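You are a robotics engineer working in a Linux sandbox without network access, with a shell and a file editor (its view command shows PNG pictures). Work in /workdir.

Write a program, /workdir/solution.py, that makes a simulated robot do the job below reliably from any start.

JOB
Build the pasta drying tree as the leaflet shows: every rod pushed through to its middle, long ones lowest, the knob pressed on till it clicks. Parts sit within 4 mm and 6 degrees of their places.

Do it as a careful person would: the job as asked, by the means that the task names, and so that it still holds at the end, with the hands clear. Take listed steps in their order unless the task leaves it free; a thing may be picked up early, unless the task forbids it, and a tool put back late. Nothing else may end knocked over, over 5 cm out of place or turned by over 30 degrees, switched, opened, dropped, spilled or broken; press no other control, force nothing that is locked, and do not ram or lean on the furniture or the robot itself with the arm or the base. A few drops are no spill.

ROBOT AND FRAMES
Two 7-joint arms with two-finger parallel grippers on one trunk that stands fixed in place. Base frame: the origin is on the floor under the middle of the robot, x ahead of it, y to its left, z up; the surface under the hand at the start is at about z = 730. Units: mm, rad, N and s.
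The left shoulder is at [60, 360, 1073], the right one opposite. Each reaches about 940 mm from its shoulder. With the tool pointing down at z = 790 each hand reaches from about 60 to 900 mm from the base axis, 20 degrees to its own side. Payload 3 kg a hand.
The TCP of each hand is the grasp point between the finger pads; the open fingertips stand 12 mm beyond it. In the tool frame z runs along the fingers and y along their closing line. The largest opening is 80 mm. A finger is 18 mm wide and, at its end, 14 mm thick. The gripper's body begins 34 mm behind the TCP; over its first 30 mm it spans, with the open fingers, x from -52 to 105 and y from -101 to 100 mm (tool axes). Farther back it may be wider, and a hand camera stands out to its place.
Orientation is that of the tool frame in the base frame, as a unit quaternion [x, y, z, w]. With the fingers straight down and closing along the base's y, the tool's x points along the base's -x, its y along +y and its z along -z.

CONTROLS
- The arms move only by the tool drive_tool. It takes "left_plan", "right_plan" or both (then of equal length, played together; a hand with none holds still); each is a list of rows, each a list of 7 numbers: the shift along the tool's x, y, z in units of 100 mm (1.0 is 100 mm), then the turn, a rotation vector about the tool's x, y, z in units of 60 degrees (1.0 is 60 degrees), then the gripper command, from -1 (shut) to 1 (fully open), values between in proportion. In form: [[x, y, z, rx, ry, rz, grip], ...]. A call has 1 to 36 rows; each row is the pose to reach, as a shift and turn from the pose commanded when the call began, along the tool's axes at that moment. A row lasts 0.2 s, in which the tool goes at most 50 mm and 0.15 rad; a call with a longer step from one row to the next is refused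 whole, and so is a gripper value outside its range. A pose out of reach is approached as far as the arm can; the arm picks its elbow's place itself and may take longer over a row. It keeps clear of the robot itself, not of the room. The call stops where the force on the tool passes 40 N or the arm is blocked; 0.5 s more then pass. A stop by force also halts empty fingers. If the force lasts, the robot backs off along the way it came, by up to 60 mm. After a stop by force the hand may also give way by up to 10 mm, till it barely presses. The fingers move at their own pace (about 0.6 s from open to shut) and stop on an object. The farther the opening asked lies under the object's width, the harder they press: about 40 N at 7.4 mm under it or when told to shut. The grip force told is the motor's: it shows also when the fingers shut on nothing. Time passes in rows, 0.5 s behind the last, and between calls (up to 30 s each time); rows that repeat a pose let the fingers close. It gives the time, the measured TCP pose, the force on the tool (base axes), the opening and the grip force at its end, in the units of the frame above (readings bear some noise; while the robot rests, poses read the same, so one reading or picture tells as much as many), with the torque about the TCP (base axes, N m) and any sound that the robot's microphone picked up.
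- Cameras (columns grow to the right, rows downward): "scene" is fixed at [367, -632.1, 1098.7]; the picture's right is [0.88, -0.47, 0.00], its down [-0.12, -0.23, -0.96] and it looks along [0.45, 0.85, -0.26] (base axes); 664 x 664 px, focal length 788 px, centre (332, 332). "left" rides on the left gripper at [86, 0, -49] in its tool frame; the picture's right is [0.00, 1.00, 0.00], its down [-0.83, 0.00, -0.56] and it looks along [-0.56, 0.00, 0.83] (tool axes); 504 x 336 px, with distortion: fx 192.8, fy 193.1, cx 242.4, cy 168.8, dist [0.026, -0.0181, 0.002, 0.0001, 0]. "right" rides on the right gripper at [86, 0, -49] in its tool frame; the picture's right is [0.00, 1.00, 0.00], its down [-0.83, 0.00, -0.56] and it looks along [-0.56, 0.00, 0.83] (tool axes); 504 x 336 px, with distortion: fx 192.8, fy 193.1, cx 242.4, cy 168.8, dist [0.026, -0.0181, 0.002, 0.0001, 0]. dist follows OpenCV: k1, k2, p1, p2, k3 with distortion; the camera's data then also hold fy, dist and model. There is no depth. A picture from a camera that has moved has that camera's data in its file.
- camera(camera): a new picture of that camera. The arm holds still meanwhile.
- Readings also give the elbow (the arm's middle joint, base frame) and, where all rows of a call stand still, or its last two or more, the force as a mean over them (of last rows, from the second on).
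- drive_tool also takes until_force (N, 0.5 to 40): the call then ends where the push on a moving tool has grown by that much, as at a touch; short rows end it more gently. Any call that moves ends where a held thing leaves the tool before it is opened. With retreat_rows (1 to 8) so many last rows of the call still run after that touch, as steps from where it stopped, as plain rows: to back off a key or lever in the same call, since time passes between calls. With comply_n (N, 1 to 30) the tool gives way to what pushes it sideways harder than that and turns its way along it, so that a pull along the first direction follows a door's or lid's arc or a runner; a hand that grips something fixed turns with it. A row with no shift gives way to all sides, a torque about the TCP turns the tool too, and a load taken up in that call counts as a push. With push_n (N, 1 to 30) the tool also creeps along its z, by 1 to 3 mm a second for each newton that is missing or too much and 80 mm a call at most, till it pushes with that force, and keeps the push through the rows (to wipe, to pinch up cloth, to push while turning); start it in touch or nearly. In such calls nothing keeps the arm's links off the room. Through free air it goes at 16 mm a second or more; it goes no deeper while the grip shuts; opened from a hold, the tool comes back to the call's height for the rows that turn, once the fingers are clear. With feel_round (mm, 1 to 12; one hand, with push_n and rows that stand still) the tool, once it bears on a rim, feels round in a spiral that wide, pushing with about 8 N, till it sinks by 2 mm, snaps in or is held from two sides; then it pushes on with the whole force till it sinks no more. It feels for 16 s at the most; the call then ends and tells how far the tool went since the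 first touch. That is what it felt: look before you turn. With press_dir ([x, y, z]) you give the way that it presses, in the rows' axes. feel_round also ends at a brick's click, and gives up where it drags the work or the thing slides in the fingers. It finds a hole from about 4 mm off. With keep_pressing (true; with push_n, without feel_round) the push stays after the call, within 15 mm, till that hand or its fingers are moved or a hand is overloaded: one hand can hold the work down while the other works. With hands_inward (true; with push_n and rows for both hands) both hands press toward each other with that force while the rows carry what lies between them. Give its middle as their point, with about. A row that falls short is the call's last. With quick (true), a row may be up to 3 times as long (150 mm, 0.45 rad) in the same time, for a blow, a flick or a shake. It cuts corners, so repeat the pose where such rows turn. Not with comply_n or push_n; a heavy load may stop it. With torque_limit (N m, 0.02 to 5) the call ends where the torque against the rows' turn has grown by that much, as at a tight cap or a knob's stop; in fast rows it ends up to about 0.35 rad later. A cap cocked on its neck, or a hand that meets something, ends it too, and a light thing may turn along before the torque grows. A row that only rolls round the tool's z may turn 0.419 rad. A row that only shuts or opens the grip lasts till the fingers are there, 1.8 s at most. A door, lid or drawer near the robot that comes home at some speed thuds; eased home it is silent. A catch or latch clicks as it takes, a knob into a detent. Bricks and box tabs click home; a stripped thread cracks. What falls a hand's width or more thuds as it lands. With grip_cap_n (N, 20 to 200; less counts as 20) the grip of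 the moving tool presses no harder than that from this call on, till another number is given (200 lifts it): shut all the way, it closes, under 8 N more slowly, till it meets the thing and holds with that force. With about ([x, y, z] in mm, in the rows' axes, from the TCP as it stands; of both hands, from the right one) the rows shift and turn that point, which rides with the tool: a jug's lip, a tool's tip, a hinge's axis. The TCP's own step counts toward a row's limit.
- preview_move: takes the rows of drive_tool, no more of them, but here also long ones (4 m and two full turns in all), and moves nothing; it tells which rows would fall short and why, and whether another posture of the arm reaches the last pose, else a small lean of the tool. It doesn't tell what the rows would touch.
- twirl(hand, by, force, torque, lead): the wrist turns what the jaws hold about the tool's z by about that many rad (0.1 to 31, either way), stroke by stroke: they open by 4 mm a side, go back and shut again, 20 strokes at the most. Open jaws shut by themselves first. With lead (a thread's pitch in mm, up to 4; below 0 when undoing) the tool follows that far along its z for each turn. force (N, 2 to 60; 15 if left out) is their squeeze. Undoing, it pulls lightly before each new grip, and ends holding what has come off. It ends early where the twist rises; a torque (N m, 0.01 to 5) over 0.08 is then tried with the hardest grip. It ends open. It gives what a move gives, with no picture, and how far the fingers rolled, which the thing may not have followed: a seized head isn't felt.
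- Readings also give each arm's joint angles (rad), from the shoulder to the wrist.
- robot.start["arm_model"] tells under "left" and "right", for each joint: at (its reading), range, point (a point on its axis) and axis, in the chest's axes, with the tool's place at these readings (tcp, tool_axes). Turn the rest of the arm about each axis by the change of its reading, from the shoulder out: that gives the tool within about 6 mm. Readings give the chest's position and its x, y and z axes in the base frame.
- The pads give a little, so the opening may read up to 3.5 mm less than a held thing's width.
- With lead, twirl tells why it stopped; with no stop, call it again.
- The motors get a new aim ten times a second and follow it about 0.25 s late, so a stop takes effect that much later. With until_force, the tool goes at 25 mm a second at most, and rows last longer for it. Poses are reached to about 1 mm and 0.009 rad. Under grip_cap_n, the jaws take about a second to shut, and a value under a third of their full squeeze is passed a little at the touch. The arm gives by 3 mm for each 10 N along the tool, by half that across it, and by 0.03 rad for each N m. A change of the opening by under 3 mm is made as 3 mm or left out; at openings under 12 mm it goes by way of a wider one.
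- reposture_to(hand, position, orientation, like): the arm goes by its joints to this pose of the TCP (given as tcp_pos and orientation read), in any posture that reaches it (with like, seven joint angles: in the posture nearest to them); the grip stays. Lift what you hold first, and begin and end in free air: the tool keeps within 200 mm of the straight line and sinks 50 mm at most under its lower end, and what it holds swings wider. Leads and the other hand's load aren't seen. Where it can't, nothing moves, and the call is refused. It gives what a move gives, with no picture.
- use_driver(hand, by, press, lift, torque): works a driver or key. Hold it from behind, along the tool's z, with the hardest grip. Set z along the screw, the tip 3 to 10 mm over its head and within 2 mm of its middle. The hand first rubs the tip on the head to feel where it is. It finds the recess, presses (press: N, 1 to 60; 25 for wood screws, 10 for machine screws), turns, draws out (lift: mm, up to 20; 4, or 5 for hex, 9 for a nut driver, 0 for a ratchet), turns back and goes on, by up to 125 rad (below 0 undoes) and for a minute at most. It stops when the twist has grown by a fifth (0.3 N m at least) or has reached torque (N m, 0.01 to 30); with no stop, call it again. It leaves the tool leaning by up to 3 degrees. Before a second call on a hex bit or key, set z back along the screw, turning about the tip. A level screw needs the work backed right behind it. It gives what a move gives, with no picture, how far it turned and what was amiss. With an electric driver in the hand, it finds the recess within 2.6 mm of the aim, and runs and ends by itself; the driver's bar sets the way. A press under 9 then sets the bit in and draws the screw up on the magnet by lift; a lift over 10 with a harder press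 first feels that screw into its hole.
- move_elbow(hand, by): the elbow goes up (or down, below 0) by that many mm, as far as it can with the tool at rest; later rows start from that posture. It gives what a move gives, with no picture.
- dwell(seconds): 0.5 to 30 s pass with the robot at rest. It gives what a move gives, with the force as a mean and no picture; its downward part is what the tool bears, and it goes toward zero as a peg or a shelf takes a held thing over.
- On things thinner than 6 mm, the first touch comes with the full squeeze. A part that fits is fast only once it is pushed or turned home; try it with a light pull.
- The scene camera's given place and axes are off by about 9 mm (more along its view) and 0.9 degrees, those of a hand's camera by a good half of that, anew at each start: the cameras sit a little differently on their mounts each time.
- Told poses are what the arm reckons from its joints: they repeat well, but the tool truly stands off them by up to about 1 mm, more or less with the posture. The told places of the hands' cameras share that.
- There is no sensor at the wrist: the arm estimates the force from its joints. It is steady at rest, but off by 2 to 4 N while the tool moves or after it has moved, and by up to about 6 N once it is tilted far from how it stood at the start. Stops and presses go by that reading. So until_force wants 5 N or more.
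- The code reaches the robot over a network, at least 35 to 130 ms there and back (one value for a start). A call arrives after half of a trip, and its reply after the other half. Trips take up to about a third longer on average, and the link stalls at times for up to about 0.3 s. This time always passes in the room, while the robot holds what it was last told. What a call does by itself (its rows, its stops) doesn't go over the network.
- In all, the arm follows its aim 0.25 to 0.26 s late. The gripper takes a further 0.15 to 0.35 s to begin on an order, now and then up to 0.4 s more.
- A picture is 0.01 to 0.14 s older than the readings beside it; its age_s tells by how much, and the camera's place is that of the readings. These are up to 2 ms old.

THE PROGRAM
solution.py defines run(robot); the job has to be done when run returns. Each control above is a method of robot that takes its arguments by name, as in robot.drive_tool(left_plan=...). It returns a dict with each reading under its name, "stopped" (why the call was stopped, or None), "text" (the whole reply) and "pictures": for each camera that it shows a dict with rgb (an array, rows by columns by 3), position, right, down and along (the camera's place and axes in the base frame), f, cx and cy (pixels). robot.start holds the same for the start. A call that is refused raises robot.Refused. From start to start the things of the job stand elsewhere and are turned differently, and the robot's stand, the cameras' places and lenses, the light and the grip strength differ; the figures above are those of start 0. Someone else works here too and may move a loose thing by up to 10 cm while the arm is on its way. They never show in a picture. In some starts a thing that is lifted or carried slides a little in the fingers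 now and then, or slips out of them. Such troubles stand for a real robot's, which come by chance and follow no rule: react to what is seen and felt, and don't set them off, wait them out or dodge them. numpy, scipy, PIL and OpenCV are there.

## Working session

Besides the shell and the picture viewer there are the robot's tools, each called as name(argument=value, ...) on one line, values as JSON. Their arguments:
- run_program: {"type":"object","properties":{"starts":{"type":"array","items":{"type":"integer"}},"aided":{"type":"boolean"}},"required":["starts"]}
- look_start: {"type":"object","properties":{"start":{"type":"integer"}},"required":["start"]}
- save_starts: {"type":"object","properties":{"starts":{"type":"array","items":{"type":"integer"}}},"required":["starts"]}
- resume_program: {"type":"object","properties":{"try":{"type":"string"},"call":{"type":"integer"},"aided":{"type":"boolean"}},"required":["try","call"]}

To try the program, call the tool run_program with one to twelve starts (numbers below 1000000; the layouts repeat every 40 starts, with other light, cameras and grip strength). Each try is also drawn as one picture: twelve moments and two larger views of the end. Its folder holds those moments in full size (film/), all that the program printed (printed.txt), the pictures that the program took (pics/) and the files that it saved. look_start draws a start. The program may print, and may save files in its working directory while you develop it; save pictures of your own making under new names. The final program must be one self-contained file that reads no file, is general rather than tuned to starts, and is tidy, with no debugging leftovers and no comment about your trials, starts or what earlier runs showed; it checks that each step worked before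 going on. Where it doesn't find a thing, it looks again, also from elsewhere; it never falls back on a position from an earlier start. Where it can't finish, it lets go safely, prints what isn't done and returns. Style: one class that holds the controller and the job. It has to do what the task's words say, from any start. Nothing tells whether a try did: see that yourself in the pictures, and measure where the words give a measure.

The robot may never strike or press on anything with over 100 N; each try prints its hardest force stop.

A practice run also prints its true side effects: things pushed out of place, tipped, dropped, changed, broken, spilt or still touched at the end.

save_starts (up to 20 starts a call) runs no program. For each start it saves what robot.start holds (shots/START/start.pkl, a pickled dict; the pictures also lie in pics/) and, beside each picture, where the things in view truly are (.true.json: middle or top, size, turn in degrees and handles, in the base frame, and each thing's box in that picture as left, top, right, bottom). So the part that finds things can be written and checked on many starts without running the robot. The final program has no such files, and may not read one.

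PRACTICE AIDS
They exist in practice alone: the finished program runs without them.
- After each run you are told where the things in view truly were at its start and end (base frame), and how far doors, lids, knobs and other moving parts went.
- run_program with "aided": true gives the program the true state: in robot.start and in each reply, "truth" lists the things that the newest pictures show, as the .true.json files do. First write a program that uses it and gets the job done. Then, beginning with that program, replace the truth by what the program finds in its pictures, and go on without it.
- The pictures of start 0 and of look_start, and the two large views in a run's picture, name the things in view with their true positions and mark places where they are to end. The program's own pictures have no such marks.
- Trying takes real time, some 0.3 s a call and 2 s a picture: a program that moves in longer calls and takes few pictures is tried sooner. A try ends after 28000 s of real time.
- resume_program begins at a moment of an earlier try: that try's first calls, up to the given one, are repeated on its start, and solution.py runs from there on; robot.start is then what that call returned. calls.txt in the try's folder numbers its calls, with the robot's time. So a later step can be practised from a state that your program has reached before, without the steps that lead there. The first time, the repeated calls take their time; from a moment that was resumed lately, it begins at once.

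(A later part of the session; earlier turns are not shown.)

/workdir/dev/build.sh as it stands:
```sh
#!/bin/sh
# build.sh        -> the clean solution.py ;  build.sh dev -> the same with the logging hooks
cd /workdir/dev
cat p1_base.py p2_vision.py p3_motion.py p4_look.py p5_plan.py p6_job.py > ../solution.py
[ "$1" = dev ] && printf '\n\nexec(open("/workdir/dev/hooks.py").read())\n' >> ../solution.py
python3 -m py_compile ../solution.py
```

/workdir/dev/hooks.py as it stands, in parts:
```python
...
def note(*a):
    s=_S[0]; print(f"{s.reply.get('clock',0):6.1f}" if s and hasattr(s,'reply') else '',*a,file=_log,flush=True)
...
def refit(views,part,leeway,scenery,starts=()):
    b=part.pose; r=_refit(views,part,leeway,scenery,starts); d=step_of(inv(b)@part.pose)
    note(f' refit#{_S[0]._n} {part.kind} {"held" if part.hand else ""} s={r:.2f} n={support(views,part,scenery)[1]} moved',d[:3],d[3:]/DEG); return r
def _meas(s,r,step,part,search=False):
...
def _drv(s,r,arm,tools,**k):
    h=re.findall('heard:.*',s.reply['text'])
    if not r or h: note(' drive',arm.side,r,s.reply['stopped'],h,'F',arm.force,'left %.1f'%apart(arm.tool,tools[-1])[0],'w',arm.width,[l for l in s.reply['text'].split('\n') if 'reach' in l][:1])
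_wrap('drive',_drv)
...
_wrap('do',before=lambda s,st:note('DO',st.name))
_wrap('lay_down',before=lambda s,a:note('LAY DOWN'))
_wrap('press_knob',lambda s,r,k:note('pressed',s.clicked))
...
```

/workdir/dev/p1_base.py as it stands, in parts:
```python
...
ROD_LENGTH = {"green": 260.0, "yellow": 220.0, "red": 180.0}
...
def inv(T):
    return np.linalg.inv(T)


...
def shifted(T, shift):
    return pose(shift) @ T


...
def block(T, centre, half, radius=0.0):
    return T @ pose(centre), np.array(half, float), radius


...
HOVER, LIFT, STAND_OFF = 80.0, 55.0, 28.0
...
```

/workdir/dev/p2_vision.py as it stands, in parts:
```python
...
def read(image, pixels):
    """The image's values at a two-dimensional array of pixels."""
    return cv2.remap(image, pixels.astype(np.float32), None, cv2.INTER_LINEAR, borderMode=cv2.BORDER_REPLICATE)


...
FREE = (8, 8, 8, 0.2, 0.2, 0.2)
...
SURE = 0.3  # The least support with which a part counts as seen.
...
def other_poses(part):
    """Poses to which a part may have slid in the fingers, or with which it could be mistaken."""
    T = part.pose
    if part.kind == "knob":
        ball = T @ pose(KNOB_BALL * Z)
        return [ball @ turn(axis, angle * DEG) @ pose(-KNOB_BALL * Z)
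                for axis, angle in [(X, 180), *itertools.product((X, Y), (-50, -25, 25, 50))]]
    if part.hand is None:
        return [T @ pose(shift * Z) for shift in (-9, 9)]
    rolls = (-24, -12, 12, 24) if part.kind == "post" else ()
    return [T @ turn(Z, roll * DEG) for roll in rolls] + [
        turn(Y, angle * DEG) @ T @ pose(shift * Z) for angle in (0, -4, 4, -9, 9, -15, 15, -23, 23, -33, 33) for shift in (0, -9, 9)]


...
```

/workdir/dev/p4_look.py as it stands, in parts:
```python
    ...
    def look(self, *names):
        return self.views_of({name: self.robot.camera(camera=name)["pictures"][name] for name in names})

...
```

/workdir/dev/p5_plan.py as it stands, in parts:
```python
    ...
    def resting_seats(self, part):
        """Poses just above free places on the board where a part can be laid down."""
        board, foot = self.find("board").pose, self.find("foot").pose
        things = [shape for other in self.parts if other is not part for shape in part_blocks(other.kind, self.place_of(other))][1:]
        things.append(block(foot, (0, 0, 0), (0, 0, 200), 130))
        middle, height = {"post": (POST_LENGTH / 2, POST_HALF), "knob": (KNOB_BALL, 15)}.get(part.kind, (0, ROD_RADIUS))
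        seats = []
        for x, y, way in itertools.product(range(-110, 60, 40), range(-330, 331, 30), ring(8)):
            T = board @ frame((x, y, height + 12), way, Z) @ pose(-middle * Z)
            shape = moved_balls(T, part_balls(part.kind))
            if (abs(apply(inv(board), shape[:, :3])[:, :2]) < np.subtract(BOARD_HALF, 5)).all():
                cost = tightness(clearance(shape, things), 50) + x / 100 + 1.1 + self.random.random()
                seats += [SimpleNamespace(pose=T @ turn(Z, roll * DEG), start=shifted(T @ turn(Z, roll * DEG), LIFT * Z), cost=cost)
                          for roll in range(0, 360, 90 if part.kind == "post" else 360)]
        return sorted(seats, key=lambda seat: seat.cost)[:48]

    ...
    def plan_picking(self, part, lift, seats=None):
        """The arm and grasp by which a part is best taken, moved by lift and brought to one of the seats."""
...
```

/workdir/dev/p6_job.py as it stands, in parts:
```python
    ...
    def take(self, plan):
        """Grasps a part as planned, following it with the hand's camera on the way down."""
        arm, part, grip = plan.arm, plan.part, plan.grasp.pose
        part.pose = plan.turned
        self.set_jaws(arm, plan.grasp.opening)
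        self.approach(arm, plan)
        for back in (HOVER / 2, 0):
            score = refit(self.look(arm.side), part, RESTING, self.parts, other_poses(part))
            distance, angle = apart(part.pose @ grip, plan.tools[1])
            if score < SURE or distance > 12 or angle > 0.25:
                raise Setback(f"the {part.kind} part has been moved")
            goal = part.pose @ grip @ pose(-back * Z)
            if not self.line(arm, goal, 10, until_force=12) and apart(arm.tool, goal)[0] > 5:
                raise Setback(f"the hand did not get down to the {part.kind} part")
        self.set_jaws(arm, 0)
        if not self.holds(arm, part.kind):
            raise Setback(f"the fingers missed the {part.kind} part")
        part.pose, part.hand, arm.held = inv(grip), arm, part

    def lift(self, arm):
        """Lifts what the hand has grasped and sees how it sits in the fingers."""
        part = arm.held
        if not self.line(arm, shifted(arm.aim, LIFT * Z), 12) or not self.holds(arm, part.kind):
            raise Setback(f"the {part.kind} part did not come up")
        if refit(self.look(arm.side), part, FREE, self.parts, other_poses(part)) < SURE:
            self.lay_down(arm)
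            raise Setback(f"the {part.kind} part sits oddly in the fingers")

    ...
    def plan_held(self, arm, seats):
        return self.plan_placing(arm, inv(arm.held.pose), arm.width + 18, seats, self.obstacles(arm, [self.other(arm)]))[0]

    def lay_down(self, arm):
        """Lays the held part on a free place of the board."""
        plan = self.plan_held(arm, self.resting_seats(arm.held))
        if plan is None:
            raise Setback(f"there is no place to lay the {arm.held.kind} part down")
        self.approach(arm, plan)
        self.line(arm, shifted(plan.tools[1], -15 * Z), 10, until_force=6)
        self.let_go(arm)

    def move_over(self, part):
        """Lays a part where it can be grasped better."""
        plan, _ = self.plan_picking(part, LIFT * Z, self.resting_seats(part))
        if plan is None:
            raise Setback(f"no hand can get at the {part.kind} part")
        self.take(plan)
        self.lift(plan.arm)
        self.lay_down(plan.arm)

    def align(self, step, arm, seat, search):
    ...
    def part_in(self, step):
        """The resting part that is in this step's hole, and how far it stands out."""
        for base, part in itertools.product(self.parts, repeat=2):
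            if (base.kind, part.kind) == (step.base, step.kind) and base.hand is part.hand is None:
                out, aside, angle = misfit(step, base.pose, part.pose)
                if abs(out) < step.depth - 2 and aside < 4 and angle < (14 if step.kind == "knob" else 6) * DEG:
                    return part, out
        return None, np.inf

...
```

View /workdir/dev/v/m.png

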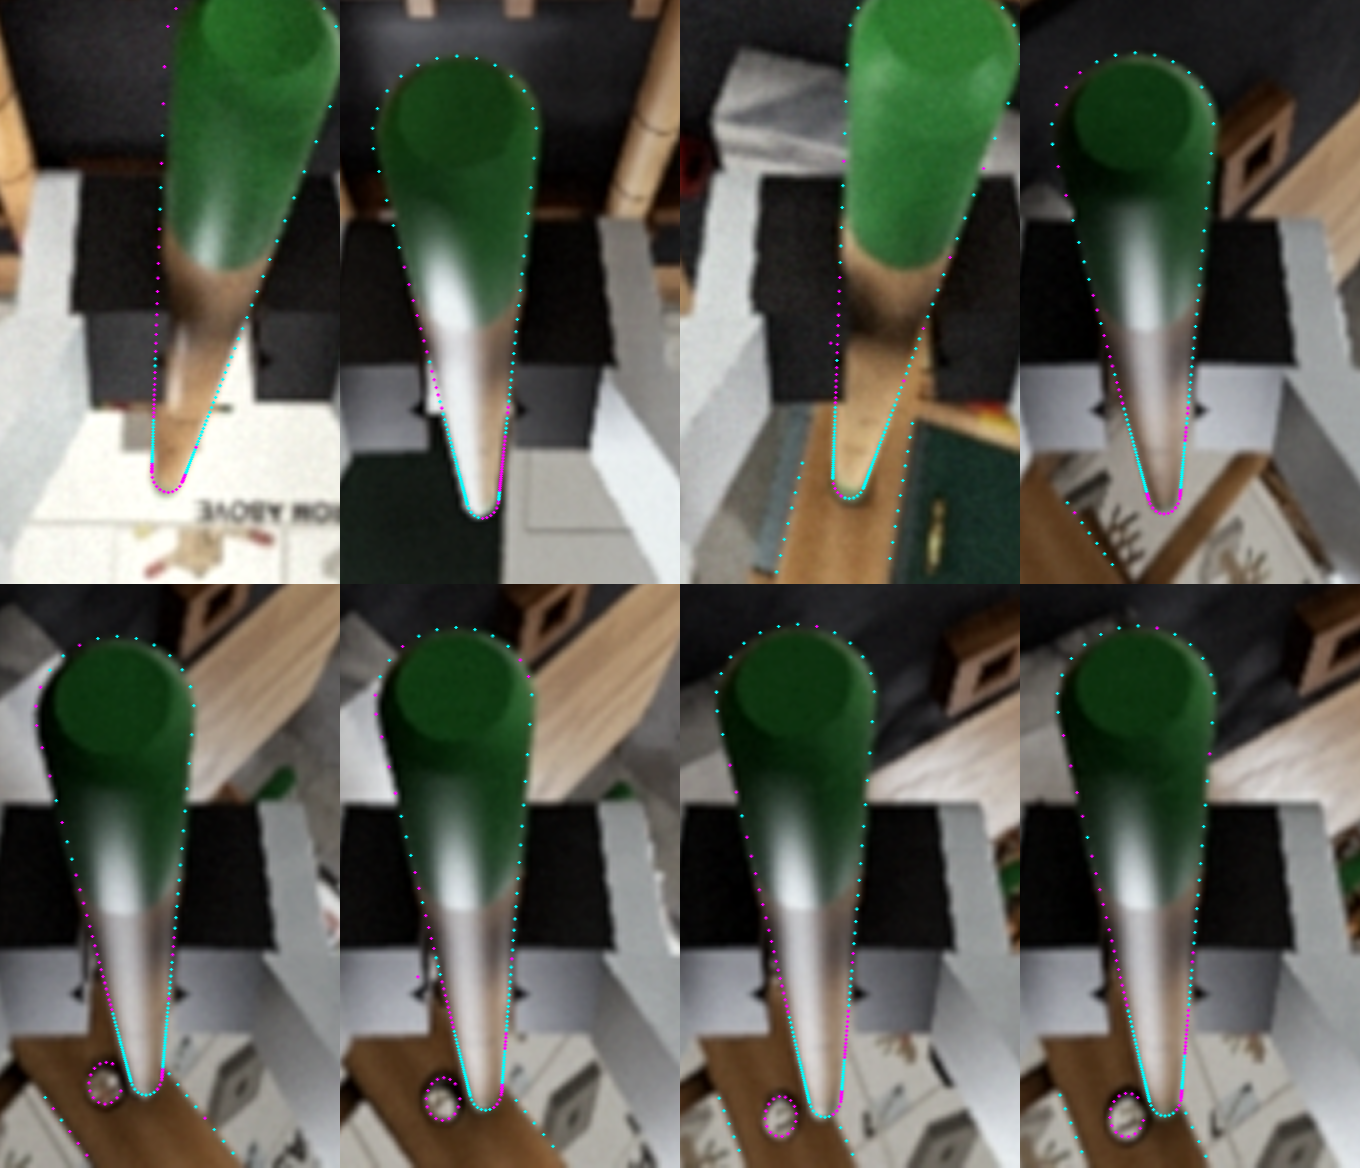

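```bash
cd /workdir/dev && python3 - <<'E'
p='p5_plan.py'; s=open(p).read()
s=s.replace('''        things.append(block(foot, (0, 0, 0), (0, 0, 200), 130))
''','''        if part.kind == "knob":
            things.append(block(foot, (0, 0, 0), (0, 0, 200), ROD_LENGTH["green"] / 2))
''')
open(p,'w').write(s)
p='p6_job.py'; s=open(p).read()
s=s.replace('''        part.pose, part.hand, arm.held = inv(grip), arm, part
''','''        part.origin, part.pose, part.hand, arm.held = part.pose, inv(grip), arm, part
''')
s=s.replace('''    def lay_down(self, arm):
        """Lays the held part on a free place of the board."""
        plan = self.plan_held(arm, self.resting_seats(arm.held))
''','''    def lay_down(self, arm, seats=None):
        """Lays the held part on one of the seats; else on a free place of the board or where it came from."""
        back = SimpleNamespace(pose=shifted(arm.held.origin, 12 * Z), start=shifted(arm.held.origin, LIFT * Z), cost=4.0)
        plan = self.plan_held(arm, seats or [back, *self.resting_seats(arm.held)])
''')
s=s.replace('''        plan, _ = self.plan_picking(part, LIFT * Z, self.resting_seats(part))
''','''        seats = self.resting_seats(part)
        plan, _ = self.plan_picking(part, LIFT * Z, seats)
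''').replace('''        self.lay_down(plan.arm)
''','''        self.lay_down(plan.arm, seats)
''')
s=s.replace("if refit(self.look(arm.side), part, FREE, self.parts, other_poses(part)) < SURE:","if refit(self.look(arm.side, \"scene\"), part, FREE, self.parts, other_poses(part)) < SURE:")
s=s.replace('''            if (base.kind, part.kind) == (step.base, step.kind) and base.hand is part.hand is None:''','''            if (base.kind, part.kind) == (step.base, step.kind) and base.hand is None and part.hand is None:''')
open(p,'w').write(s)
s=open('hooks.py').read().replace("before=lambda s,a:note('LAY DOWN')","before=lambda s,*a:note('LAY DOWN')")
s=s.replace('''    note(f' refit#{_S[0]._n}''','''    if len(views)<5 or r<.36 or np.linalg.norm(d[:3])>3: note(f' refit#{_S[0]._n}''')
s=s.replace("s.reply['stopped'],h,","str(s.reply['stopped'])[:90],h,")
open('hooks.py','w').write(s)
E
./build.sh dev; tail -12 ../runs/019_start76/log.txt | cut -c1-330
```

```text
 550.3  meas#102 out=151.0 tip [-0.6 -0. ] ang=0.37 s 0.47/71 0.23/102 0.48/96 0.29/11 base [739.7 213.6 874.9] F [-1.5 -0.5 -0.5]
 551.5  meas#103 out=151.0 tip [ 0.4 -0.5] ang=0.31 s 0.45/71 0.22/103 0.48/94 0.27/9 base [739.5 213.5 874.9] F [-0.6  0.  -1.2]
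 553.2  drive right False stopped in row 3 (right hand): the force on the tool changed by as much as was asked; the commanded pose now lies on the row's line, as far along as the tool got [] F [-2.2 -0.5 -1.5] left 3.9 w 9.0 []
 553.2  meas#104 out=148.1 tip [ 0.3 -0. ] ang=0.65 s 0.44/73 0.24/103 0.37/110 0.28/9 base [743.9 213.9 875. ] F [-2.2 -0.5 -1.5]
 554.9  meas#105 out=162.9 tip [0.6 0.3] ang=0.08 s 0.47/66 0.23/104 0.49/101 0.22/9 base [740.9 214.  874.9] F [ 0.5 -0.7  0.9]
 556.3  meas#106 out=153.6 tip [-0.1  1. ] ang=0.23 s 0.47/69 0.24/102 0.50/99 0.20/10 base [740.9 214.  874.9] F [-1.  -0.7 -0.8]
 557.4  meas#107 out=151.9 tip [-1.   0.6] ang=0.17 s 0.46/71 0.24/101 0.49/98 0.29/12 base [740.9 213.9 874.9] F [-3.2 -0.3 -0.9]
 558.7  meas#108 out=149.8 tip [ 0.4 -0.5] ang=0.38 s 0.45/71 0.23/102 0.49/98 0.31/9 base [740.8 214.  874.9] F [-0.8  1.  -1.6]
 560.4  drive right False stopped in row 2 (right hand): the force on the tool changed by as much as was asked; the commanded pose now lies on the row's line, as far along as the tool got [] F [-3.  -0.7 -0.7] left 3.7 w 9.0 []
 560.4  meas#109 out=148.6 tip [ 0.7 -0.6] ang=0.90 s 0.41/73 0.23/103 0.34/119 0.19/6 base [745.9 214.1 875. ] F [-3.  -0.7 -0.7]
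 562.1 SETBACK the green part does not go into its hole ['do', 'enter']
 572.0 LAY DOWN
```

run_program(starts=[76], aided=true)

```text
start 76: the program crashed; ended at 136 s after 101 calls; force stops 0; side effects: pt post is still touched; picture: runs/020_start76/film.png
truly, at the start (base frame, mm): marble foot middle [727.0, 211.0, 757.0], turned -86.0 degrees; drying tree post middle [718.0, 567.0, 758.0], turned 83.0 degrees; long drying rod middle [748.0, -64.0, 759.0], turned 4.0 degrees; long drying rod middle [739.0, 56.0, 759.0], turned 4.0 degrees; medium drying rod middle [754.0, -143.0, 759.0], turned 4.0 degrees; medium drying rod middle [745.0, -24.0, 759.0], turned 4.0 degrees; short drying rod middle [742.0, 16.0, 759.0], turned 4.0 degrees; short drying rod middle [751.0, -103.0, 759.0], turned 4.0 degrees; top knob middle [618.0, 176.0, 757.0], turned -154.0 degrees; black work board middle [728.0, 201.0, 746.0], turned -86.0 degrees
truly, at the end (base frame, mm): marble foot middle [727.0, 211.0, 757.0], turned -86.0 degrees; drying tree post middle [534.0, 531.0, 1135.0], turned 86.0 degrees; long drying rod middle [748.0, -64.0, 759.0], turned 4.0 degrees; long drying rod middle [739.0, 56.0, 759.0], turned 4.0 degrees; medium drying rod middle [754.0, -143.0, 759.0], turned 4.0 degrees; medium drying rod middle [745.0, -24.0, 759.0], turned 4.0 degrees; short drying rod middle [742.0, 16.0, 759.0], turned 4.0 degrees; short drying rod middle [751.0, -103.0, 759.0], turned 4.0 degrees; top knob middle [616.0, 180.0, 757.0], turned 135.0 degrees
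Setback: the post part does not go into its hole; looking again.
Traceback (most recent call last):
  File "<string>", line 48, in run
  File "solution.py", line 1573, in run
    self.survey(attempt)
    ~~~~~~~~~~~^^^^^^^^^
  File "<string>", line 10, in g
  File "solution.py", line 1221, in survey
    kept = [part for part in known if part.hand or refit(views, part, FREE, found + known, other_poses(part)) > SURE]
                                                   ^^^^^^^^^^^^^^^^^^^^^^^^^^^^^^^^^^^^^^^^^^^^^^^^^^^^^^^^^^^^^^^^^
TypeError: '>' not supported between instances of 'NoneType' and 'float'
```

```bash
cd /workdir && ls dev runs | head -80 && cat dev/hooks.py && cat runs/020_start76/log.txt | head -100
```

```text
dev:
__pycache__
build.sh
devtruth.py
exp1.py
extra.py
geo.py
hooks.py
kin.py
lay.py
mont.py
p1_base.py
p2_vision.py
p3_motion.py
p4_look.py
p5_plan.py
p6_job.py
probe.py
rd.py
t1.py
t10.py
t2.py
t3.py
t4.py
t5.py
t6.py
t7.py
t8.py
t9.py
v
vis.py

runs:
003_start2
004_start36
005_start36
006_start36
007_start36
008_start36
009_start36
010_start36
011_start36
012_start36
013_start36
014_start36
015_start0
015_start3
016_start40
016_start41
016_start42
016_start43
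016_start44
016_start45
016_start46
016_start47
016_start48
016_start49
016_start50
016_start51
017_start40
018_start41
018_start42
018_start43
018_start44
018_start45
018_start46
018_start47
018_start48
018_start49
018_start50
018_start51
018_start52
019_start76
020_start76
import pickle,time,traceback,sys
_log=open('log.txt','w'); _S=[None]; _dump=[]
np.set_printoptions(precision=1,suppress=True,linewidth=200)
def note(*a):
    s=_S[0]; print(f"{s.reply.get('clock',0):6.1f}" if s and hasattr(s,'reply') else '',*a,file=_log,flush=True)
def _wrap(name,after=None,before=None):
    f=getattr(PastaTree,name)
    def g(s,*a,**k):
        if before: before(s,*a,**k)
        t=time.process_time(); r=f(s,*a,**k); s._dt=time.process_time()-t
        if after: after(s,r,*a,**k)
        return r
    setattr(PastaTree,name,g)
def _state(s): return dict(parts=[(p.kind,p.pose,p.hand and p.hand.side) for p in s.parts],cams={k:(c.pose,c.gain) for k,c in s.cameras.items()},arms={k:(a.tool,a.q,a.width,a.opening,a.aim) for k,a in s.arms.items()})
def _views(s,pictures): s._n=len(_dump); _dump.append((pictures,_state(s)))
_wrap('views_of',before=_views)
def _look(s,r,*n): s._v=r
_wrap('look',_look)
_refit=refit
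def refit(views,part,leeway,scenery,starts=()):
    b=part.pose; r=_refit(views,part,leeway,scenery,starts); d=step_of(inv(b)@part.pose)
    if len(views)<5 or r<.36 or np.linalg.norm(d[:3])>3: note(f' refit#{_S[0]._n} {part.kind} {"held" if part.hand else ""} s={r:.2f} n={support(views,part,scenery)[1]} moved',d[:3],d[3:]/DEG); return r
def _meas(s,r,step,part,search=False):
    base=s.find(step.base); o,a,g=misfit(step,base.pose,r); v=s._v
    lead=step.depth-POST_HALF if step.kind in ROD_LENGTH else TENON_LENGTH*(step.kind=='post')
    L=inv(base.pose@step.place)@r; tip=apply(L,-lead*Z)
    note(f' meas#{s._n} out={o:.1f} tip',tip[:2],f'ang={g/DEG:.2f} s',*(f'{support([w],t,s.parts)[0]:.2f}/{support([w],t,s.parts)[1]}' for t in (part,base) for w in v),'base',(base.pose@step.place)[:3,3],'F',part.hand.force if part.hand else '')
_wrap('measure',_meas)
def _drv(s,r,arm,tools,**k):
    h=re.findall('heard:.*',s.reply['text'])
    if not r or h: note(' drive',arm.side,r,str(s.reply['stopped'])[:90],h,'F',arm.force,'left %.1f'%apart(arm.tool,tools[-1])[0],'w',arm.width,[l for l in s.reply['text'].split('\n') if 'reach' in l][:1])
_wrap('drive',_drv)
def _pp(s,r,part,lift,seats=None):
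    p=r[0]
    if p is None: note(f'plan {part.kind} NONE {s._dt:.0f}s'); return
    G=p.grasp.pose; note(f"plan {part.kind} {p.arm.side} at{G[2,3]:.0f} tilt{np.degrees(np.arcsin(-G[2,2])):.0f} cam{np.sign(G[2,0]):+.0f} lean{np.degrees(np.arcsin(p.tools[1][2,1])):.0f} op{p.grasp.opening:.0f} c{r[1]:.1f} {s._dt:.0f}s at",p.tools[1][:3,3])
_wrap('plan_picking',_pp)
_wrap('take',lambda s,r,p:note(' took w',p.arm.width,'err',(p.arm.tool-p.tools[1])[:3,3]))
_wrap('do',before=lambda s,st:note('DO',st.name))
_wrap('lay_down',before=lambda s,*a:note('LAY DOWN'))
_wrap('press_knob',lambda s,r,k:note('pressed',s.clicked))
_wrap('watch',lambda s,r,st,a:note(f' watch {s._dt:.0f}s cam',(s.other(a).aim@MOUNT)[:3,3],'holder z',a.aim[:3,2]))
_wrap('survey',lambda s,r,a:note(f'SURVEY {s._dt:.0f}s',[(p.kind,*apply(p.pose,Z*{'post':99,'knob':20.5}.get(p.kind,0)).round().astype(int).tolist()) for p in s.parts[1:]],[round(float(s.part_in(st)[1]),1) for st in STEPS]))
_wrap('recover',before=lambda s:note('SETBACK',sys.exc_info()[1],[f.name for f in traceback.extract_tb(sys.exc_info()[2]) if f.name!='g'][1:]))
def run(robot):
    s=_S[0]=PastaTree(robot)
    exec(open('/workdir/dev/extra.py').read(),globals(),{'s':s})
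    try: s.run()
    finally: pickle.dump((robot.start,_dump),open('dump.pkl','wb'))
  28.2 SURVEY 16s [('foot', 727, 212, 772), ('leaflet', 987, 178, 730), ('post', 719, 568, 758), ('green', 738, 57, 759), ('green', 747, -63, 759), ('yellow', 753, -143, 759), ('yellow', 744, -23, 759), ('red', 750, -103, 759), ('red', 741, 17, 759), ('knob', 617, 177, 757)] [inf, inf, inf, inf, inf, inf, inf, inf]
  28.2 DO the post into the foot
  28.2 plan post left at106 tilt-0 cam+1 lean-1 op50 c2.5 1s at [725.7 567.3 765.4]
  49.8  refit#8 post  s=0.52 n=186 moved [0.4 2.  0.3] [ 0.   0.1 -0.1]
  52.1  refit#9 post  s=0.60 n=181 moved [-0.3  0.2  0.4] [ 0.   0.1 -0. ]
  56.4  took w 32.0 err [ 0.2 -1.7  0.3]
  58.0  refit#10 post held s=0.60 n=282 moved [ 0.8  0.8 -1.1] [-0.2 -0.2 -3. ]
  69.6  watch 1s cam [724.1  -4.8 931.6] holder z [1.  0.1 0. ]
  69.6  refit#11 post held s=0.52 n=195 moved [-0.1 -0.9  1.5] [0.1 0.4 6.7]
  69.6  meas#11 out=53.1 tip [0.3 1.4] ang=6.51 s 0.60/106 0.46/88 0.08/1 0.55/247 base [727.2 211.  772.3] F [ 2.1 -4.2 -2.1]
  72.8  meas#12 out=29.3 tip [-1.5 -0.4] ang=0.56 s 0.59/105 0.43/129 0.00/0 0.51/213 base [727.4 211.2 772.5] F [ 2.7 -4.  -1. ]
  73.9  meas#13 out=30.2 tip [0.8 0.3] ang=0.36 s 0.61/106 0.40/101 0.00/0 0.49/211 base [727.4 211.3 772.6] F [ 2.8 -4.4 -0.9]
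  75.0  meas#14 out=29.8 tip [0.4 0.1] ang=0.45 s 0.60/106 0.38/128 0.00/0 0.45/199 base [727.3 211.3 772.7] F [ 2.8 -4.2 -1.9]
  76.8  drive left False stopped in row 3 (left hand): the force on the tool changed by as much as was asked; the c [] F [ 3.1 -4.5  1.4] left 4.7 w 32.0 []
  76.8  meas#15 out=20.6 tip [-0.6 -0.7] ang=0.38 s 0.60/105 0.33/86 0.00/0 0.46/181 base [727.4 211.4 772.8] F [ 3.1 -4.5  1.4]
  78.5  meas#16 out=39.4 tip [-0.6  0.5] ang=0.31 s 0.59/105 0.44/110 0.00/0 0.50/246 base [727.4 211.3 772.9] F [ 3.1 -4.8 -1.2]
  79.8  meas#17 out=30.4 tip [0.  0.1] ang=0.89 s 0.60/105 0.41/127 0.00/0 0.47/210 base [727.2 211.4 773. ] F [ 1.9 -3.8 -0.9]
  80.9  meas#18 out=29.8 tip [-0.1  0.2] ang=0.24 s 0.59/106 0.37/101 0.00/0 0.48/200 base [727.4 211.2 773. ] F [ 1.9 -3.4 -1. ]
  82.4  meas#19 out=20.6 tip [-0.3 -0.6] ang=0.45 s 0.61/104 0.34/86 0.00/0 0.47/180 base [727.4 211.4 773.1] F [-0.3 -4.6  9.4]
  84.1  meas#20 out=39.7 tip [-2.  -0.3] ang=0.61 s 0.60/104 0.42/87 0.05/1 0.49/245 base [727.2 211.3 773.1] F [ 1.9 -4.6 -2.5]
  85.4  meas#21 out=30.0 tip [1.5 0.9] ang=0.42 s 0.62/104 0.37/101 0.00/0 0.45/205 base [727.3 211.2 773.1] F [ 2.4 -5.3 -1.9]
  86.5  meas#22 out=29.8 tip [-1.   0.1] ang=0.62 s 0.60/104 0.39/101 0.00/0 0.47/199 base [727.3 211.2 773.2] F [ 2.6 -5.4 -2. ]
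  87.6  meas#23 out=30.1 tip [0.6 0.4] ang=0.31 s 0.62/105 0.40/100 0.00/0 0.48/207 base [727.3 211.2 773.2] F [ 2.2 -5.2 -2.4]
  89.1  meas#24 out=20.7 tip [-0.1 -0.1] ang=0.40 s 0.60/104 0.35/86 0.00/0 0.49/179 base [727.5 211.3 773.2] F [ 1.2 -5.8  8. ]
  91.0 SETBACK the post part does not go into its hole ['do', 'enter']
```

```bash
cd /workdir && cat dev/p1_base.py
```

```text
"""Builds the pasta drying tree: post into the foot, six rods from the bottom up, knob on top.

Units are mm, rad and N. A pose is a 4 x 4 matrix in the robot's base frame.
"""
import functools
import heapq
import itertools
import re
from types import SimpleNamespace

import cv2
import numpy as np
from scipy import ndimage
from scipy.sparse import csgraph
from scipy.spatial.transform import Rotation

X, Y, Z = np.eye(3)
DEG = np.pi / 180
SIDES = ("left", "right")
Setback = RuntimeError  # Raised where a step did not work and the parts have to be looked at again.

# ---------------------------------------------------------------- the kit
# Foot: origin in the middle of its top, x along the long side of the socket.
FOOT_HALF, FOOT_HEIGHT = 70.0, 30.0
SOCKET_HALF, SOCKET_BEVEL = (14.25, 10.25), 2.0
# Post: origin on the shoulder that rests on the foot, z up to the peg, x as the foot's.
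POST_HALF, POST_LENGTH = 16.0, 210.0
TENON_HALF, TENON_LENGTH = (14.0, 10.0), 24.0
PEG_RADIUS, PEG_LENGTH = 5.0, 12.0
BORE_RADIUS, BORE_BEVEL = 5.3, 1.7
# The bores from the bottom up: height, the post's axis that they follow, and their rod's colour.
BORES = ((80.0, 1, "green"), (102.0, 0, "green"), (124.0, 1, "yellow"),
         (146.0, 0, "yellow"), (168.0, 1, "red"), (190.0, 0, "red"))
# Rod: origin in its middle, z along it.
ROD_RADIUS, ROD_TIP, ROD_BEVEL = 5.0, 30.0, 1.5
ROD_LENGTH = {"green": 260.0, "yellow": 220.0, "red": 180.0}
# Knob: origin in the middle of its bored end, z to its tip; outline as (z, radius).
KNOB_OUTLINE = np.array([(0, 12), (14.5, 12), (22, 16), (31, 14.5), (38, 8.2), (41, 1.5)])
KNOB_BALL = 26.0
ROUND = ("knob", *ROD_LENGTH)
TABLE_Z, BOARD_Z = 730.0, 742.0
BOARD_HALF = (150.0, 370.0)
# Board: origin in the middle of its top. On it stand a wooden holder and the rack's two rails (centre, half size).
BOARD_FITTINGS = (((29, 200, 10), (30, 28, 10)), ((58, -245, 6), (5, 118, 9)), ((-58, -245, 6), (5, 118, 9)))
# Leaflet: origin in the middle of its lower edge, x away from the reader.
LEAFLET_SIZE, LEAFLET_LEAN = (420.0, 297.0), 27 * DEG

# ---------------------------------------------------------------- poses


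def among(thing, things):
    return any(thing is other for other in things)


def unit(v):
    v = np.asarray(v, float)
    return v / np.linalg.norm(v, axis=-1, keepdims=True)


def pose(position=(0, 0, 0), axes=np.eye(3)):
    T = np.eye(4)
    T[:3, :3], T[:3, 3] = axes, position
    return T


def turn(axis, angle):
    return pose(axes=Rotation.from_rotvec(np.asarray(axis, float) * angle).as_matrix())


def frame(position, z, x):
    """The pose with this z axis whose x axis is nearest to x."""
    z = unit(z)
    x = unit(x - z * np.dot(x, z))
    return pose(position, np.c_[x, np.cross(z, x), z])


def inv(T):
    return np.linalg.inv(T)


def apply(T, points):
    return np.asarray(points, float) @ T[:3, :3].T + T[:3, 3]


def shifted(T, shift):
    return pose(shift) @ T


def nudge(step):
    """The pose of a shift step[:3] and a rotation vector step[3:]."""
    return pose(step[:3], Rotation.from_rotvec(step[3:]).as_matrix())


def step_of(T):
    return np.r_[T[:3, 3], Rotation.from_matrix(T[:3, :3]).as_rotvec()]


def apart(A, B):
    """Distance and angle between two poses."""
    step = step_of(inv(A) @ B)
    return np.linalg.norm(step[:3]), np.linalg.norm(step[3:])


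def between(A, B, share):
    return A @ nudge(step_of(inv(A) @ B) * share)


def angle_between(a, b):
    return np.arccos(np.clip(np.dot(unit(a), unit(b)), -1, 1))


def swing(a, b):
    """The least turn that takes direction a to direction b."""
    axis = np.cross(a, b)
    return turn(axis / max(np.linalg.norm(axis), 1e-12), angle_between(a, b))


# ---------------------------------------------------------------- the arms
# Joint angles are those of the right arm; the left one reads the odd joints with the other sign.
JOINT_SIGN = {"left": np.array([-1, 1, -1, 1, -1, 1, -1]), "right": np.ones(7)}
LINKS = ((0, 0, 0), (0, 0, 0), (0, 0, 316), (82.5, 0, 0), (-82.5, 0, 384), (0, 0, 0), (-88, 0, 107))
FLANGE_TO_TCP = 100.0
MOUNT = pose((86, 0, -49.1), np.c_[Y, unit((-0.8269, 0, -0.5623)), unit((-0.5623, 0, 0.8269))])


def spin(axis, angles):
    """Rotation matrices about y (axis 1) or z (axis 2) for an array of angles."""
    R = np.zeros(np.shape(angles) + (3, 3))
    i, j = (axis + 1) % 3, (axis + 2) % 3
    R[..., axis, axis] = 1
    R[..., i, i] = R[..., j, j] = np.cos(angles)
    R[..., j, i] = np.sin(angles)
    R[..., i, j] = -R[..., j, i]
    return R


def link_poses(shoulder, q):
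    """Poses of the seven links and of the tool, for any array of joint vectors."""
    q = np.asarray(q, float)
    T = np.zeros(q.shape[:-1] + (8, 4, 4))
    T[..., 3, 3] = 1
    R, p = np.eye(3), shoulder
    for k, offset in enumerate(LINKS):
        p = p + R @ np.array(offset, float)
        R = R @ spin(2 - k % 2, q[..., k])
        T[..., k, :3, :3], T[..., k, :3, 3] = R, p
    T[..., 7, :3, :3], T[..., 7, :3, 3] = R, p + R[..., 2] * FLANGE_TO_TCP
    return T


def jacobian(links):
    """How the tool moves with each joint; shifts count in units of 300 mm."""
    axes = np.stack([links[..., k, :3, 2 - k % 2] for k in range(7)], -2)
    arms = links[..., 7:, :3, 3] - links[..., :7, :3, 3]
    return np.swapaxes(np.concatenate([np.cross(axes, arms) / 300, axes], -1), -1, -2)


def postures(arm, tool, step=2 * DEG):
    """All joint vectors within the joints' ranges that reach the tool pose, by the last joint."""
    q7 = np.tile(np.arange(arm.low[6], arm.high[6], step), 2)
    flipped = np.arange(len(q7)) >= len(q7) // 2
    R6 = tool[:3, :3] @ spin(2, -q7)
    wrist = tool[:3, 3] - arm.shoulder - R6 @ (LINKS[6] + Z * FLANGE_TO_TCP)
    upper, fore = np.add(LINKS[2], LINKS[3]), np.array(LINKS[4], float)
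    bend = ((wrist ** 2).sum(1) - upper @ upper - fore @ fore) / (2 * np.linalg.norm(upper) * np.linalg.norm(fore))
    q4 = angle_between(upper, fore) + np.arccos(np.clip(bend, -1, 1))
    in_fore = -(spin(1, -q4) @ upper + fore)
    in_wrist = -np.einsum("nji,nj->ni", R6, wrist)
    sine = -in_wrist[:, 1] / in_fore[:, 0]
    q5 = np.arcsin(np.clip(sine, -1, 1))
    q5 = np.where(flipped, np.pi - q5, q5)
    q6 = np.arctan2(in_fore[:, 0] * np.cos(q5), in_fore[:, 2]) - np.arctan2(in_wrist[:, 0], in_wrist[:, 2])
    R3 = R6 @ spin(1, -q6) @ spin(2, -q5) @ spin(1, -q4)
    q1, q3 = np.arctan2(R3[:, 1, 2], R3[:, 0, 2]), np.arctan2(R3[:, 2, 1], -R3[:, 2, 0])
    q = np.c_[q1, np.arccos(np.clip(R3[:, 2, 2], -1, 1)), q3, q4, q5, q6, q7][(abs(bend) < 1) & (abs(sine) < 1)]
    q = np.r_[q, q * (1, -1, 1, 1, 1, 1, 1) + np.pi * np.array((1, 0, 1, 0, 0, 0, 0))]
    q = (q - arm.low) % (2 * np.pi) + arm.low
    return q[(q < arm.high).all(1)]


def follow(arm, q, tools):
    """The joint vectors by which the arm follows these tool poses from q, or None if it can't."""
    path = []
    for tool in tools:
        for _ in range(12):
            links = link_poses(arm.shoulder, q)
            error = np.r_[(tool[:3, 3] - links[7, :3, 3]) / 300,
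                          Rotation.from_matrix(tool[:3, :3] @ links[7, :3, :3].T).as_rotvec()]
            if np.linalg.norm(error) < 3e-4:
                break
            J = jacobian(links)
            q = q + np.clip(J.T @ np.linalg.solve(J @ J.T + 2e-4 * np.eye(6), error), -0.3, 0.3)
        else:
            return None
        if (q < arm.low).any() or (q > arm.high).any():
            return None
        path.append(q)


def strain(arm, q):
    """How awkward postures are: joints near their ends, a stretched arm, an elbow low or inward."""
    room = np.minimum(q - arm.low, arm.high - q)
    elbow = link_poses(arm.shoulder, q)[..., 3, :3, 3] - arm.shoulder
    inward = -elbow[..., 1] * np.sign(arm.shoulder[1])
    return ((np.maximum(0.45 - room, 0) ** 2).sum(-1) * 12 + np.maximum(1.2 - q[..., 3], 0) ** 2 * 8
            + (np.maximum(inward - 130, 0) / 100) ** 2 + (np.maximum(120 - elbow[..., 2], 0) / 150) ** 2
            + 0.05 * (q[..., [0, 2]] ** 2).sum(-1) + 0.1 * q[..., 4] ** 2)


# ---------------------------------------------------------------- shapes and clearances
# The robot and what it holds are balls (x, y, z, radius); the room is made of rounded blocks.


def balls(xs, ys, zs, radius):
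    return np.array([(x, y, z, radius) for x in xs for y in ys for z in zs], float)


FINGER_PAD = balls((-7, 0, 7), (2, 12), (10, 3, -4), 2)
FINGER = np.vstack([FINGER_PAD] + [balls((-5.5, 5.5), [y], [z], 5) for y, z in ((13, -12), (18, -18), (21, -24), (21, -30))])
PALM = np.vstack([
    balls((-9, 9), np.linspace(-92, 92, 15), [-43], 9), balls([0], np.linspace(-78, 78, 9), [-62], 24),
    balls([0], np.linspace(-72, 72, 7), [-85], 31), balls([0], (-90, 90), (-62, -82, -104), 15),
    balls([-44], (-8, 8), (-49, -62, -76), 9), balls([91], [0], [-66], 21),
    balls([45], [0], [-85], 10), balls([62], [0], [-78], 10),
    balls([0], [0], (-120, -160), 48), balls([0], (-60, 60), [-122], 33)])
ARM = {2: balls([0], [0], (-190, -90, 0), 70), 3: balls([0], (-35, 35), [0], 68),
       4: np.r_[balls([0], [0], (-290, -210), 68), balls([0], (-55, 55), (-130, -65, 0), 56)],
       5: np.r_[balls([-44], [0], [0], 55), balls([-88], [0], (-35, 10), 52)]}


def hand_balls(opening):
    finger = FINGER + (0, opening / 2, 0, 0)
    return np.vstack([finger, finger * (1, -1, 1, 1), PALM])


def moved_balls(T, shape):
    """The balls of a shape at one pose or at an array of poses."""
    centres = shape[:, :3] @ np.swapaxes(T[..., :3, :3], -1, -2) + T[..., None, :3, 3]
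    return np.concatenate([centres, np.broadcast_to(shape[:, 3:], centres.shape[:-1] + (1,))], -1)


def arm_balls(links):
    return np.concatenate([moved_balls(links[..., k, :, :], shape) for k, shape in ARM.items()], -2)


def block(T, centre, half, radius=0.0):
    return T @ pose(centre), np.array(half, float), radius


def clearance(shape, blocks):
    """The least gap between balls (last two axes) and blocks; below 0 where they overlap."""
    least = np.full(shape.shape[:-2], 500.0)
    for T, half, radius in blocks:
        out = abs((shape[..., :3] - T[:3, 3]) @ T[:3, :3]) - half
        gap = np.linalg.norm(np.maximum(out, 0), axis=-1) + np.minimum(out.max(-1), 0)
        least = np.minimum(least, (gap - shape[..., 3]).min(-1) - radius)
    return least


def arm_blocks(arm, q):
    """An arm with room to spare, as the other one sees it."""
    links = link_poses(arm.shoulder, q)
    return [block(links[7], (-10, 0, -72), (22, 82, 20), 22),
            block(links[7], (0, 0, -10), (4, max(arm.opening, arm.width) / 2 + 18, 16), 10),
            block(links[7], (60, 0, -70), (30, 0, 0), 26), block(links[7], (0, 0, -185), (0, 0, 55), 65),
            block(links[5], (-30, 0, 0), (30, 0, 0), 95), block(links[4], (0, 0, -190), (0, 0, 190), 100),
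            block(links[2], (0, 0, -150), (0, 0, 150), 100)]


def finger_blocks(tool, width):
    return [shape for side in (1, -1) for shape in (
        block(tool, (0, side * (width / 2 + 9), 2), (9, 6, 10), 1.5),
        block(tool @ pose((0, side * (width / 2 + 11), -6)) @ turn(X, side * 25 * DEG), (0, 0, -16), (10.5, 6, 18), 1.5))]


def part_blocks(kind, T):
    if kind == "board":
        return [block(T, (0, 0, -10), (*BOARD_HALF, 10))] + [block(T, centre, half) for centre, half in BOARD_FITTINGS]
    if kind == "foot":
        return [block(T, (0, 0, -FOOT_HEIGHT / 2), (FOOT_HALF, FOOT_HALF, FOOT_HEIGHT / 2))]
    if kind == "leaflet":
        return [block(T @ turn(Y, LEAFLET_LEAN), (1, 0, LEAFLET_SIZE[1] / 2), (1, LEAFLET_SIZE[0] / 2, LEAFLET_SIZE[1] / 2))]
    if kind == "post":
        return [block(T, (0, 0, POST_LENGTH / 2), (POST_HALF, POST_HALF, POST_LENGTH / 2)),
                block(T, (0, 0, -TENON_LENGTH / 2), (*TENON_HALF, TENON_LENGTH / 2)),
                block(T, (0, 0, POST_LENGTH), (0, 0, PEG_LENGTH - PEG_RADIUS), PEG_RADIUS)]
    if kind == "knob":
        return [block(T, (0, 0, KNOB_BALL), (0, 0, 0), 15.5), block(T, (0, 0, 8), (3, 3, 1), 9)]
    return [block(T, (0, 0, 0), (0, 0, ROD_LENGTH[kind] / 2 - 3), ROD_RADIUS)]


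def part_balls(kind):
    if kind == "post":
        return np.vstack([balls((-10, 10), (-10, 10), np.linspace(6, POST_LENGTH - 6, 14), 6.5),
                          balls((-8, 8), (-4, 4), [6 - TENON_LENGTH], 6), balls([0], [0], [POST_LENGTH + 7], 5)])
    if kind == "knob":
        return np.r_[balls([0], [0], [KNOB_BALL], 15), balls((-5, 5), (-5, 5), [6], 6)]
    half = ROD_LENGTH[kind] / 2 - ROD_RADIUS
    return balls([0], [0], np.linspace(-half, half, int(half / 5)), ROD_RADIUS)


# ---------------------------------------------------------------- steps and grasps
# A step: the kind of part, what takes it, its place on that, and how far it slides in along its -z.
STEPS = [SimpleNamespace(name="the post into the foot", kind="post", base="foot", place=np.eye(4), depth=TENON_LENGTH),
         *(SimpleNamespace(name=f"a {kind} rod into bore {number}", kind=kind, base="post", depth=ROD_LENGTH[kind] / 2 + POST_HALF,
                           place=frame(height * Z, np.eye(3)[axis], Z)) for number, (height, axis, kind) in enumerate(BORES, 1)),
         SimpleNamespace(name="the knob onto the post", kind="knob", base="post", place=pose(POST_LENGTH * Z), depth=PEG_LENGTH)]
KIT = {"post": 1, "green": 2, "yellow": 2, "red": 2, "knob": 1}
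GRIP_WIDTH = {"post": (24, 48), "knob": (20, 35), **dict.fromkeys(ROD_LENGTH, (5, 13))}
HOVER, LIFT, STAND_OFF = 80.0, 55.0, 28.0


def symmetries(kind):
    """The turns that leave a part looking the same."""
    spins = [turn(Z, angle * DEG) for angle in range(0, 360, 180 if kind == "post" else 15)]
    return spins + [turn(X, np.pi) @ T for T in spins if kind in ROD_LENGTH]


def misfit(step, base, T):
    """How far a part at T stands out of its place along the way in, how far aside, and by what angle."""
    local = inv(base @ step.place) @ T
    position, axis = local[:3, 3], local[:3, 2]
    if step.kind in ROD_LENGTH:
        return position[2], np.linalg.norm(np.cross(position, axis)), np.arccos(min(abs(axis[2]), 1))
    twist = np.arccos(min(abs(local[0, 0]), 1)) if step.kind == "post" else 0
    return position[2], np.linalg.norm(position[:2]), max(angle_between(axis, Z), twist)


def grasp(at, camera_side, tilt, back, opening, cost, section=np.eye(4)):
    """A tool pose in a part's frame: from the section's +x side at this height, tilted to point at the -z end."""
    T = section @ frame(at * Z, -X, camera_side * Z) @ turn(Y, -camera_side * tilt * DEG) @ pose(-back * Z)
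    return SimpleNamespace(pose=T, opening=opening, cost=cost)


def post_sections():
    """Ways of the jaws round the post's square: pose, how far the tool stands back, opening and cost.

    At the end of its reach the hand has to lean; then one fingertip meets a face, and the other pad
    overlaps the far upper edge.
    """
    sections = [(np.eye(4), back, 2 * (POST_HALF + slack), (back / 8) ** 2 + (9 - slack) / 4) for back in (2, 7) for slack in (9, 5)]
    for lean, overlap, way in itertools.product(np.array((8, 13, 17, 20, 23, 26)) * DEG, (2, 4.5, 8, 12), (1, -1)):
        cos, sin = np.cos(lean), np.sin(lean)
        tip = np.array((POST_HALF + 2, POST_HALF - (overlap + (2 * POST_HALF + 2) * sin) / cos))
        near, far = tip @ (cos, -sin), POST_HALF * (cos + sin) + 3
        section = turn(Z, way * lean) @ pose(way * (near - far) / 2 * Y)
        sections.append((section, 12 + tip @ (sin, cos), near + far, 1 + 8 * lean + 12 / overlap))
    return sections


@functools.cache
def grasps_of(kind):
    if kind == "post":
        return [grasp(at, side, tilt, back, opening, cost + ((at - 105) / 45) ** 2 + ((tilt - 15) / 40) ** 2 + (side < 0) * 0.3,
                      turn(Z, face * DEG) @ section)
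                for k, (section, back, opening, cost) in enumerate(post_sections())
                for at, side, tilt, face in itertools.product(
                    (18, 40, 62, 84, 106, 130, 155, 185), (1, -1), range(-30, 61, 15) if k < 4 else (-15, 0, 15), (0, 90))]
    if kind == "knob":
        return [grasp(KNOB_BALL, side, tilt, back, 31 + 2 * slack, ((tilt - 30) / 35) ** 2 + (back - 1) / 4 + (9 - slack) / 4)
                for side, tilt, back, slack in itertools.product((1, -1), range(-10, 71, 10), (1, 4), (9, 5))]
    return [grasp(at, 1, tilt, back, 2 * ROD_RADIUS + 2 * slack,
                  ((at - 80) / 25) ** 2 + ((tilt - 15) / 10) ** 2 + ((back - 3) / 4) ** 2 + (9 - slack) / 4)
            for at, tilt, back, slack in itertools.product((66, 80, 96, 112), (6, 15, 27), (3, 6, 8.5, 10), (9, 5))
            if at < ROD_LENGTH[kind] / 2 - 8]


def tightness(gap, ample):
    """The cost of a small clearance."""
    return np.where(gap > 0.3, 6 * np.maximum(1 - gap / ample, 0) ** 2, np.inf)


def least_strain(arm, tool):
    return strain(arm, postures(arm, tool, 5 * DEG)).min(initial=np.inf)


def cheapest(searches):
    """The result and cost of the cheapest search, or None. A search is a cost so far and a generator
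    that yields further costs and returns its result; it is run only while it is the cheapest."""
    heap = [(cost, k, search) for k, (cost, search) in enumerate(searches) if cost < np.inf]
    heapq.heapify(heap)
    while heap:
        cost, k, search = heapq.heappop(heap)
        try:
            cost += next(search)
        except StopIteration as end:
            return end.value, cost
        if cost < np.inf:
            heapq.heappush(heap, (cost, k, search))
    return None, np.inf
```

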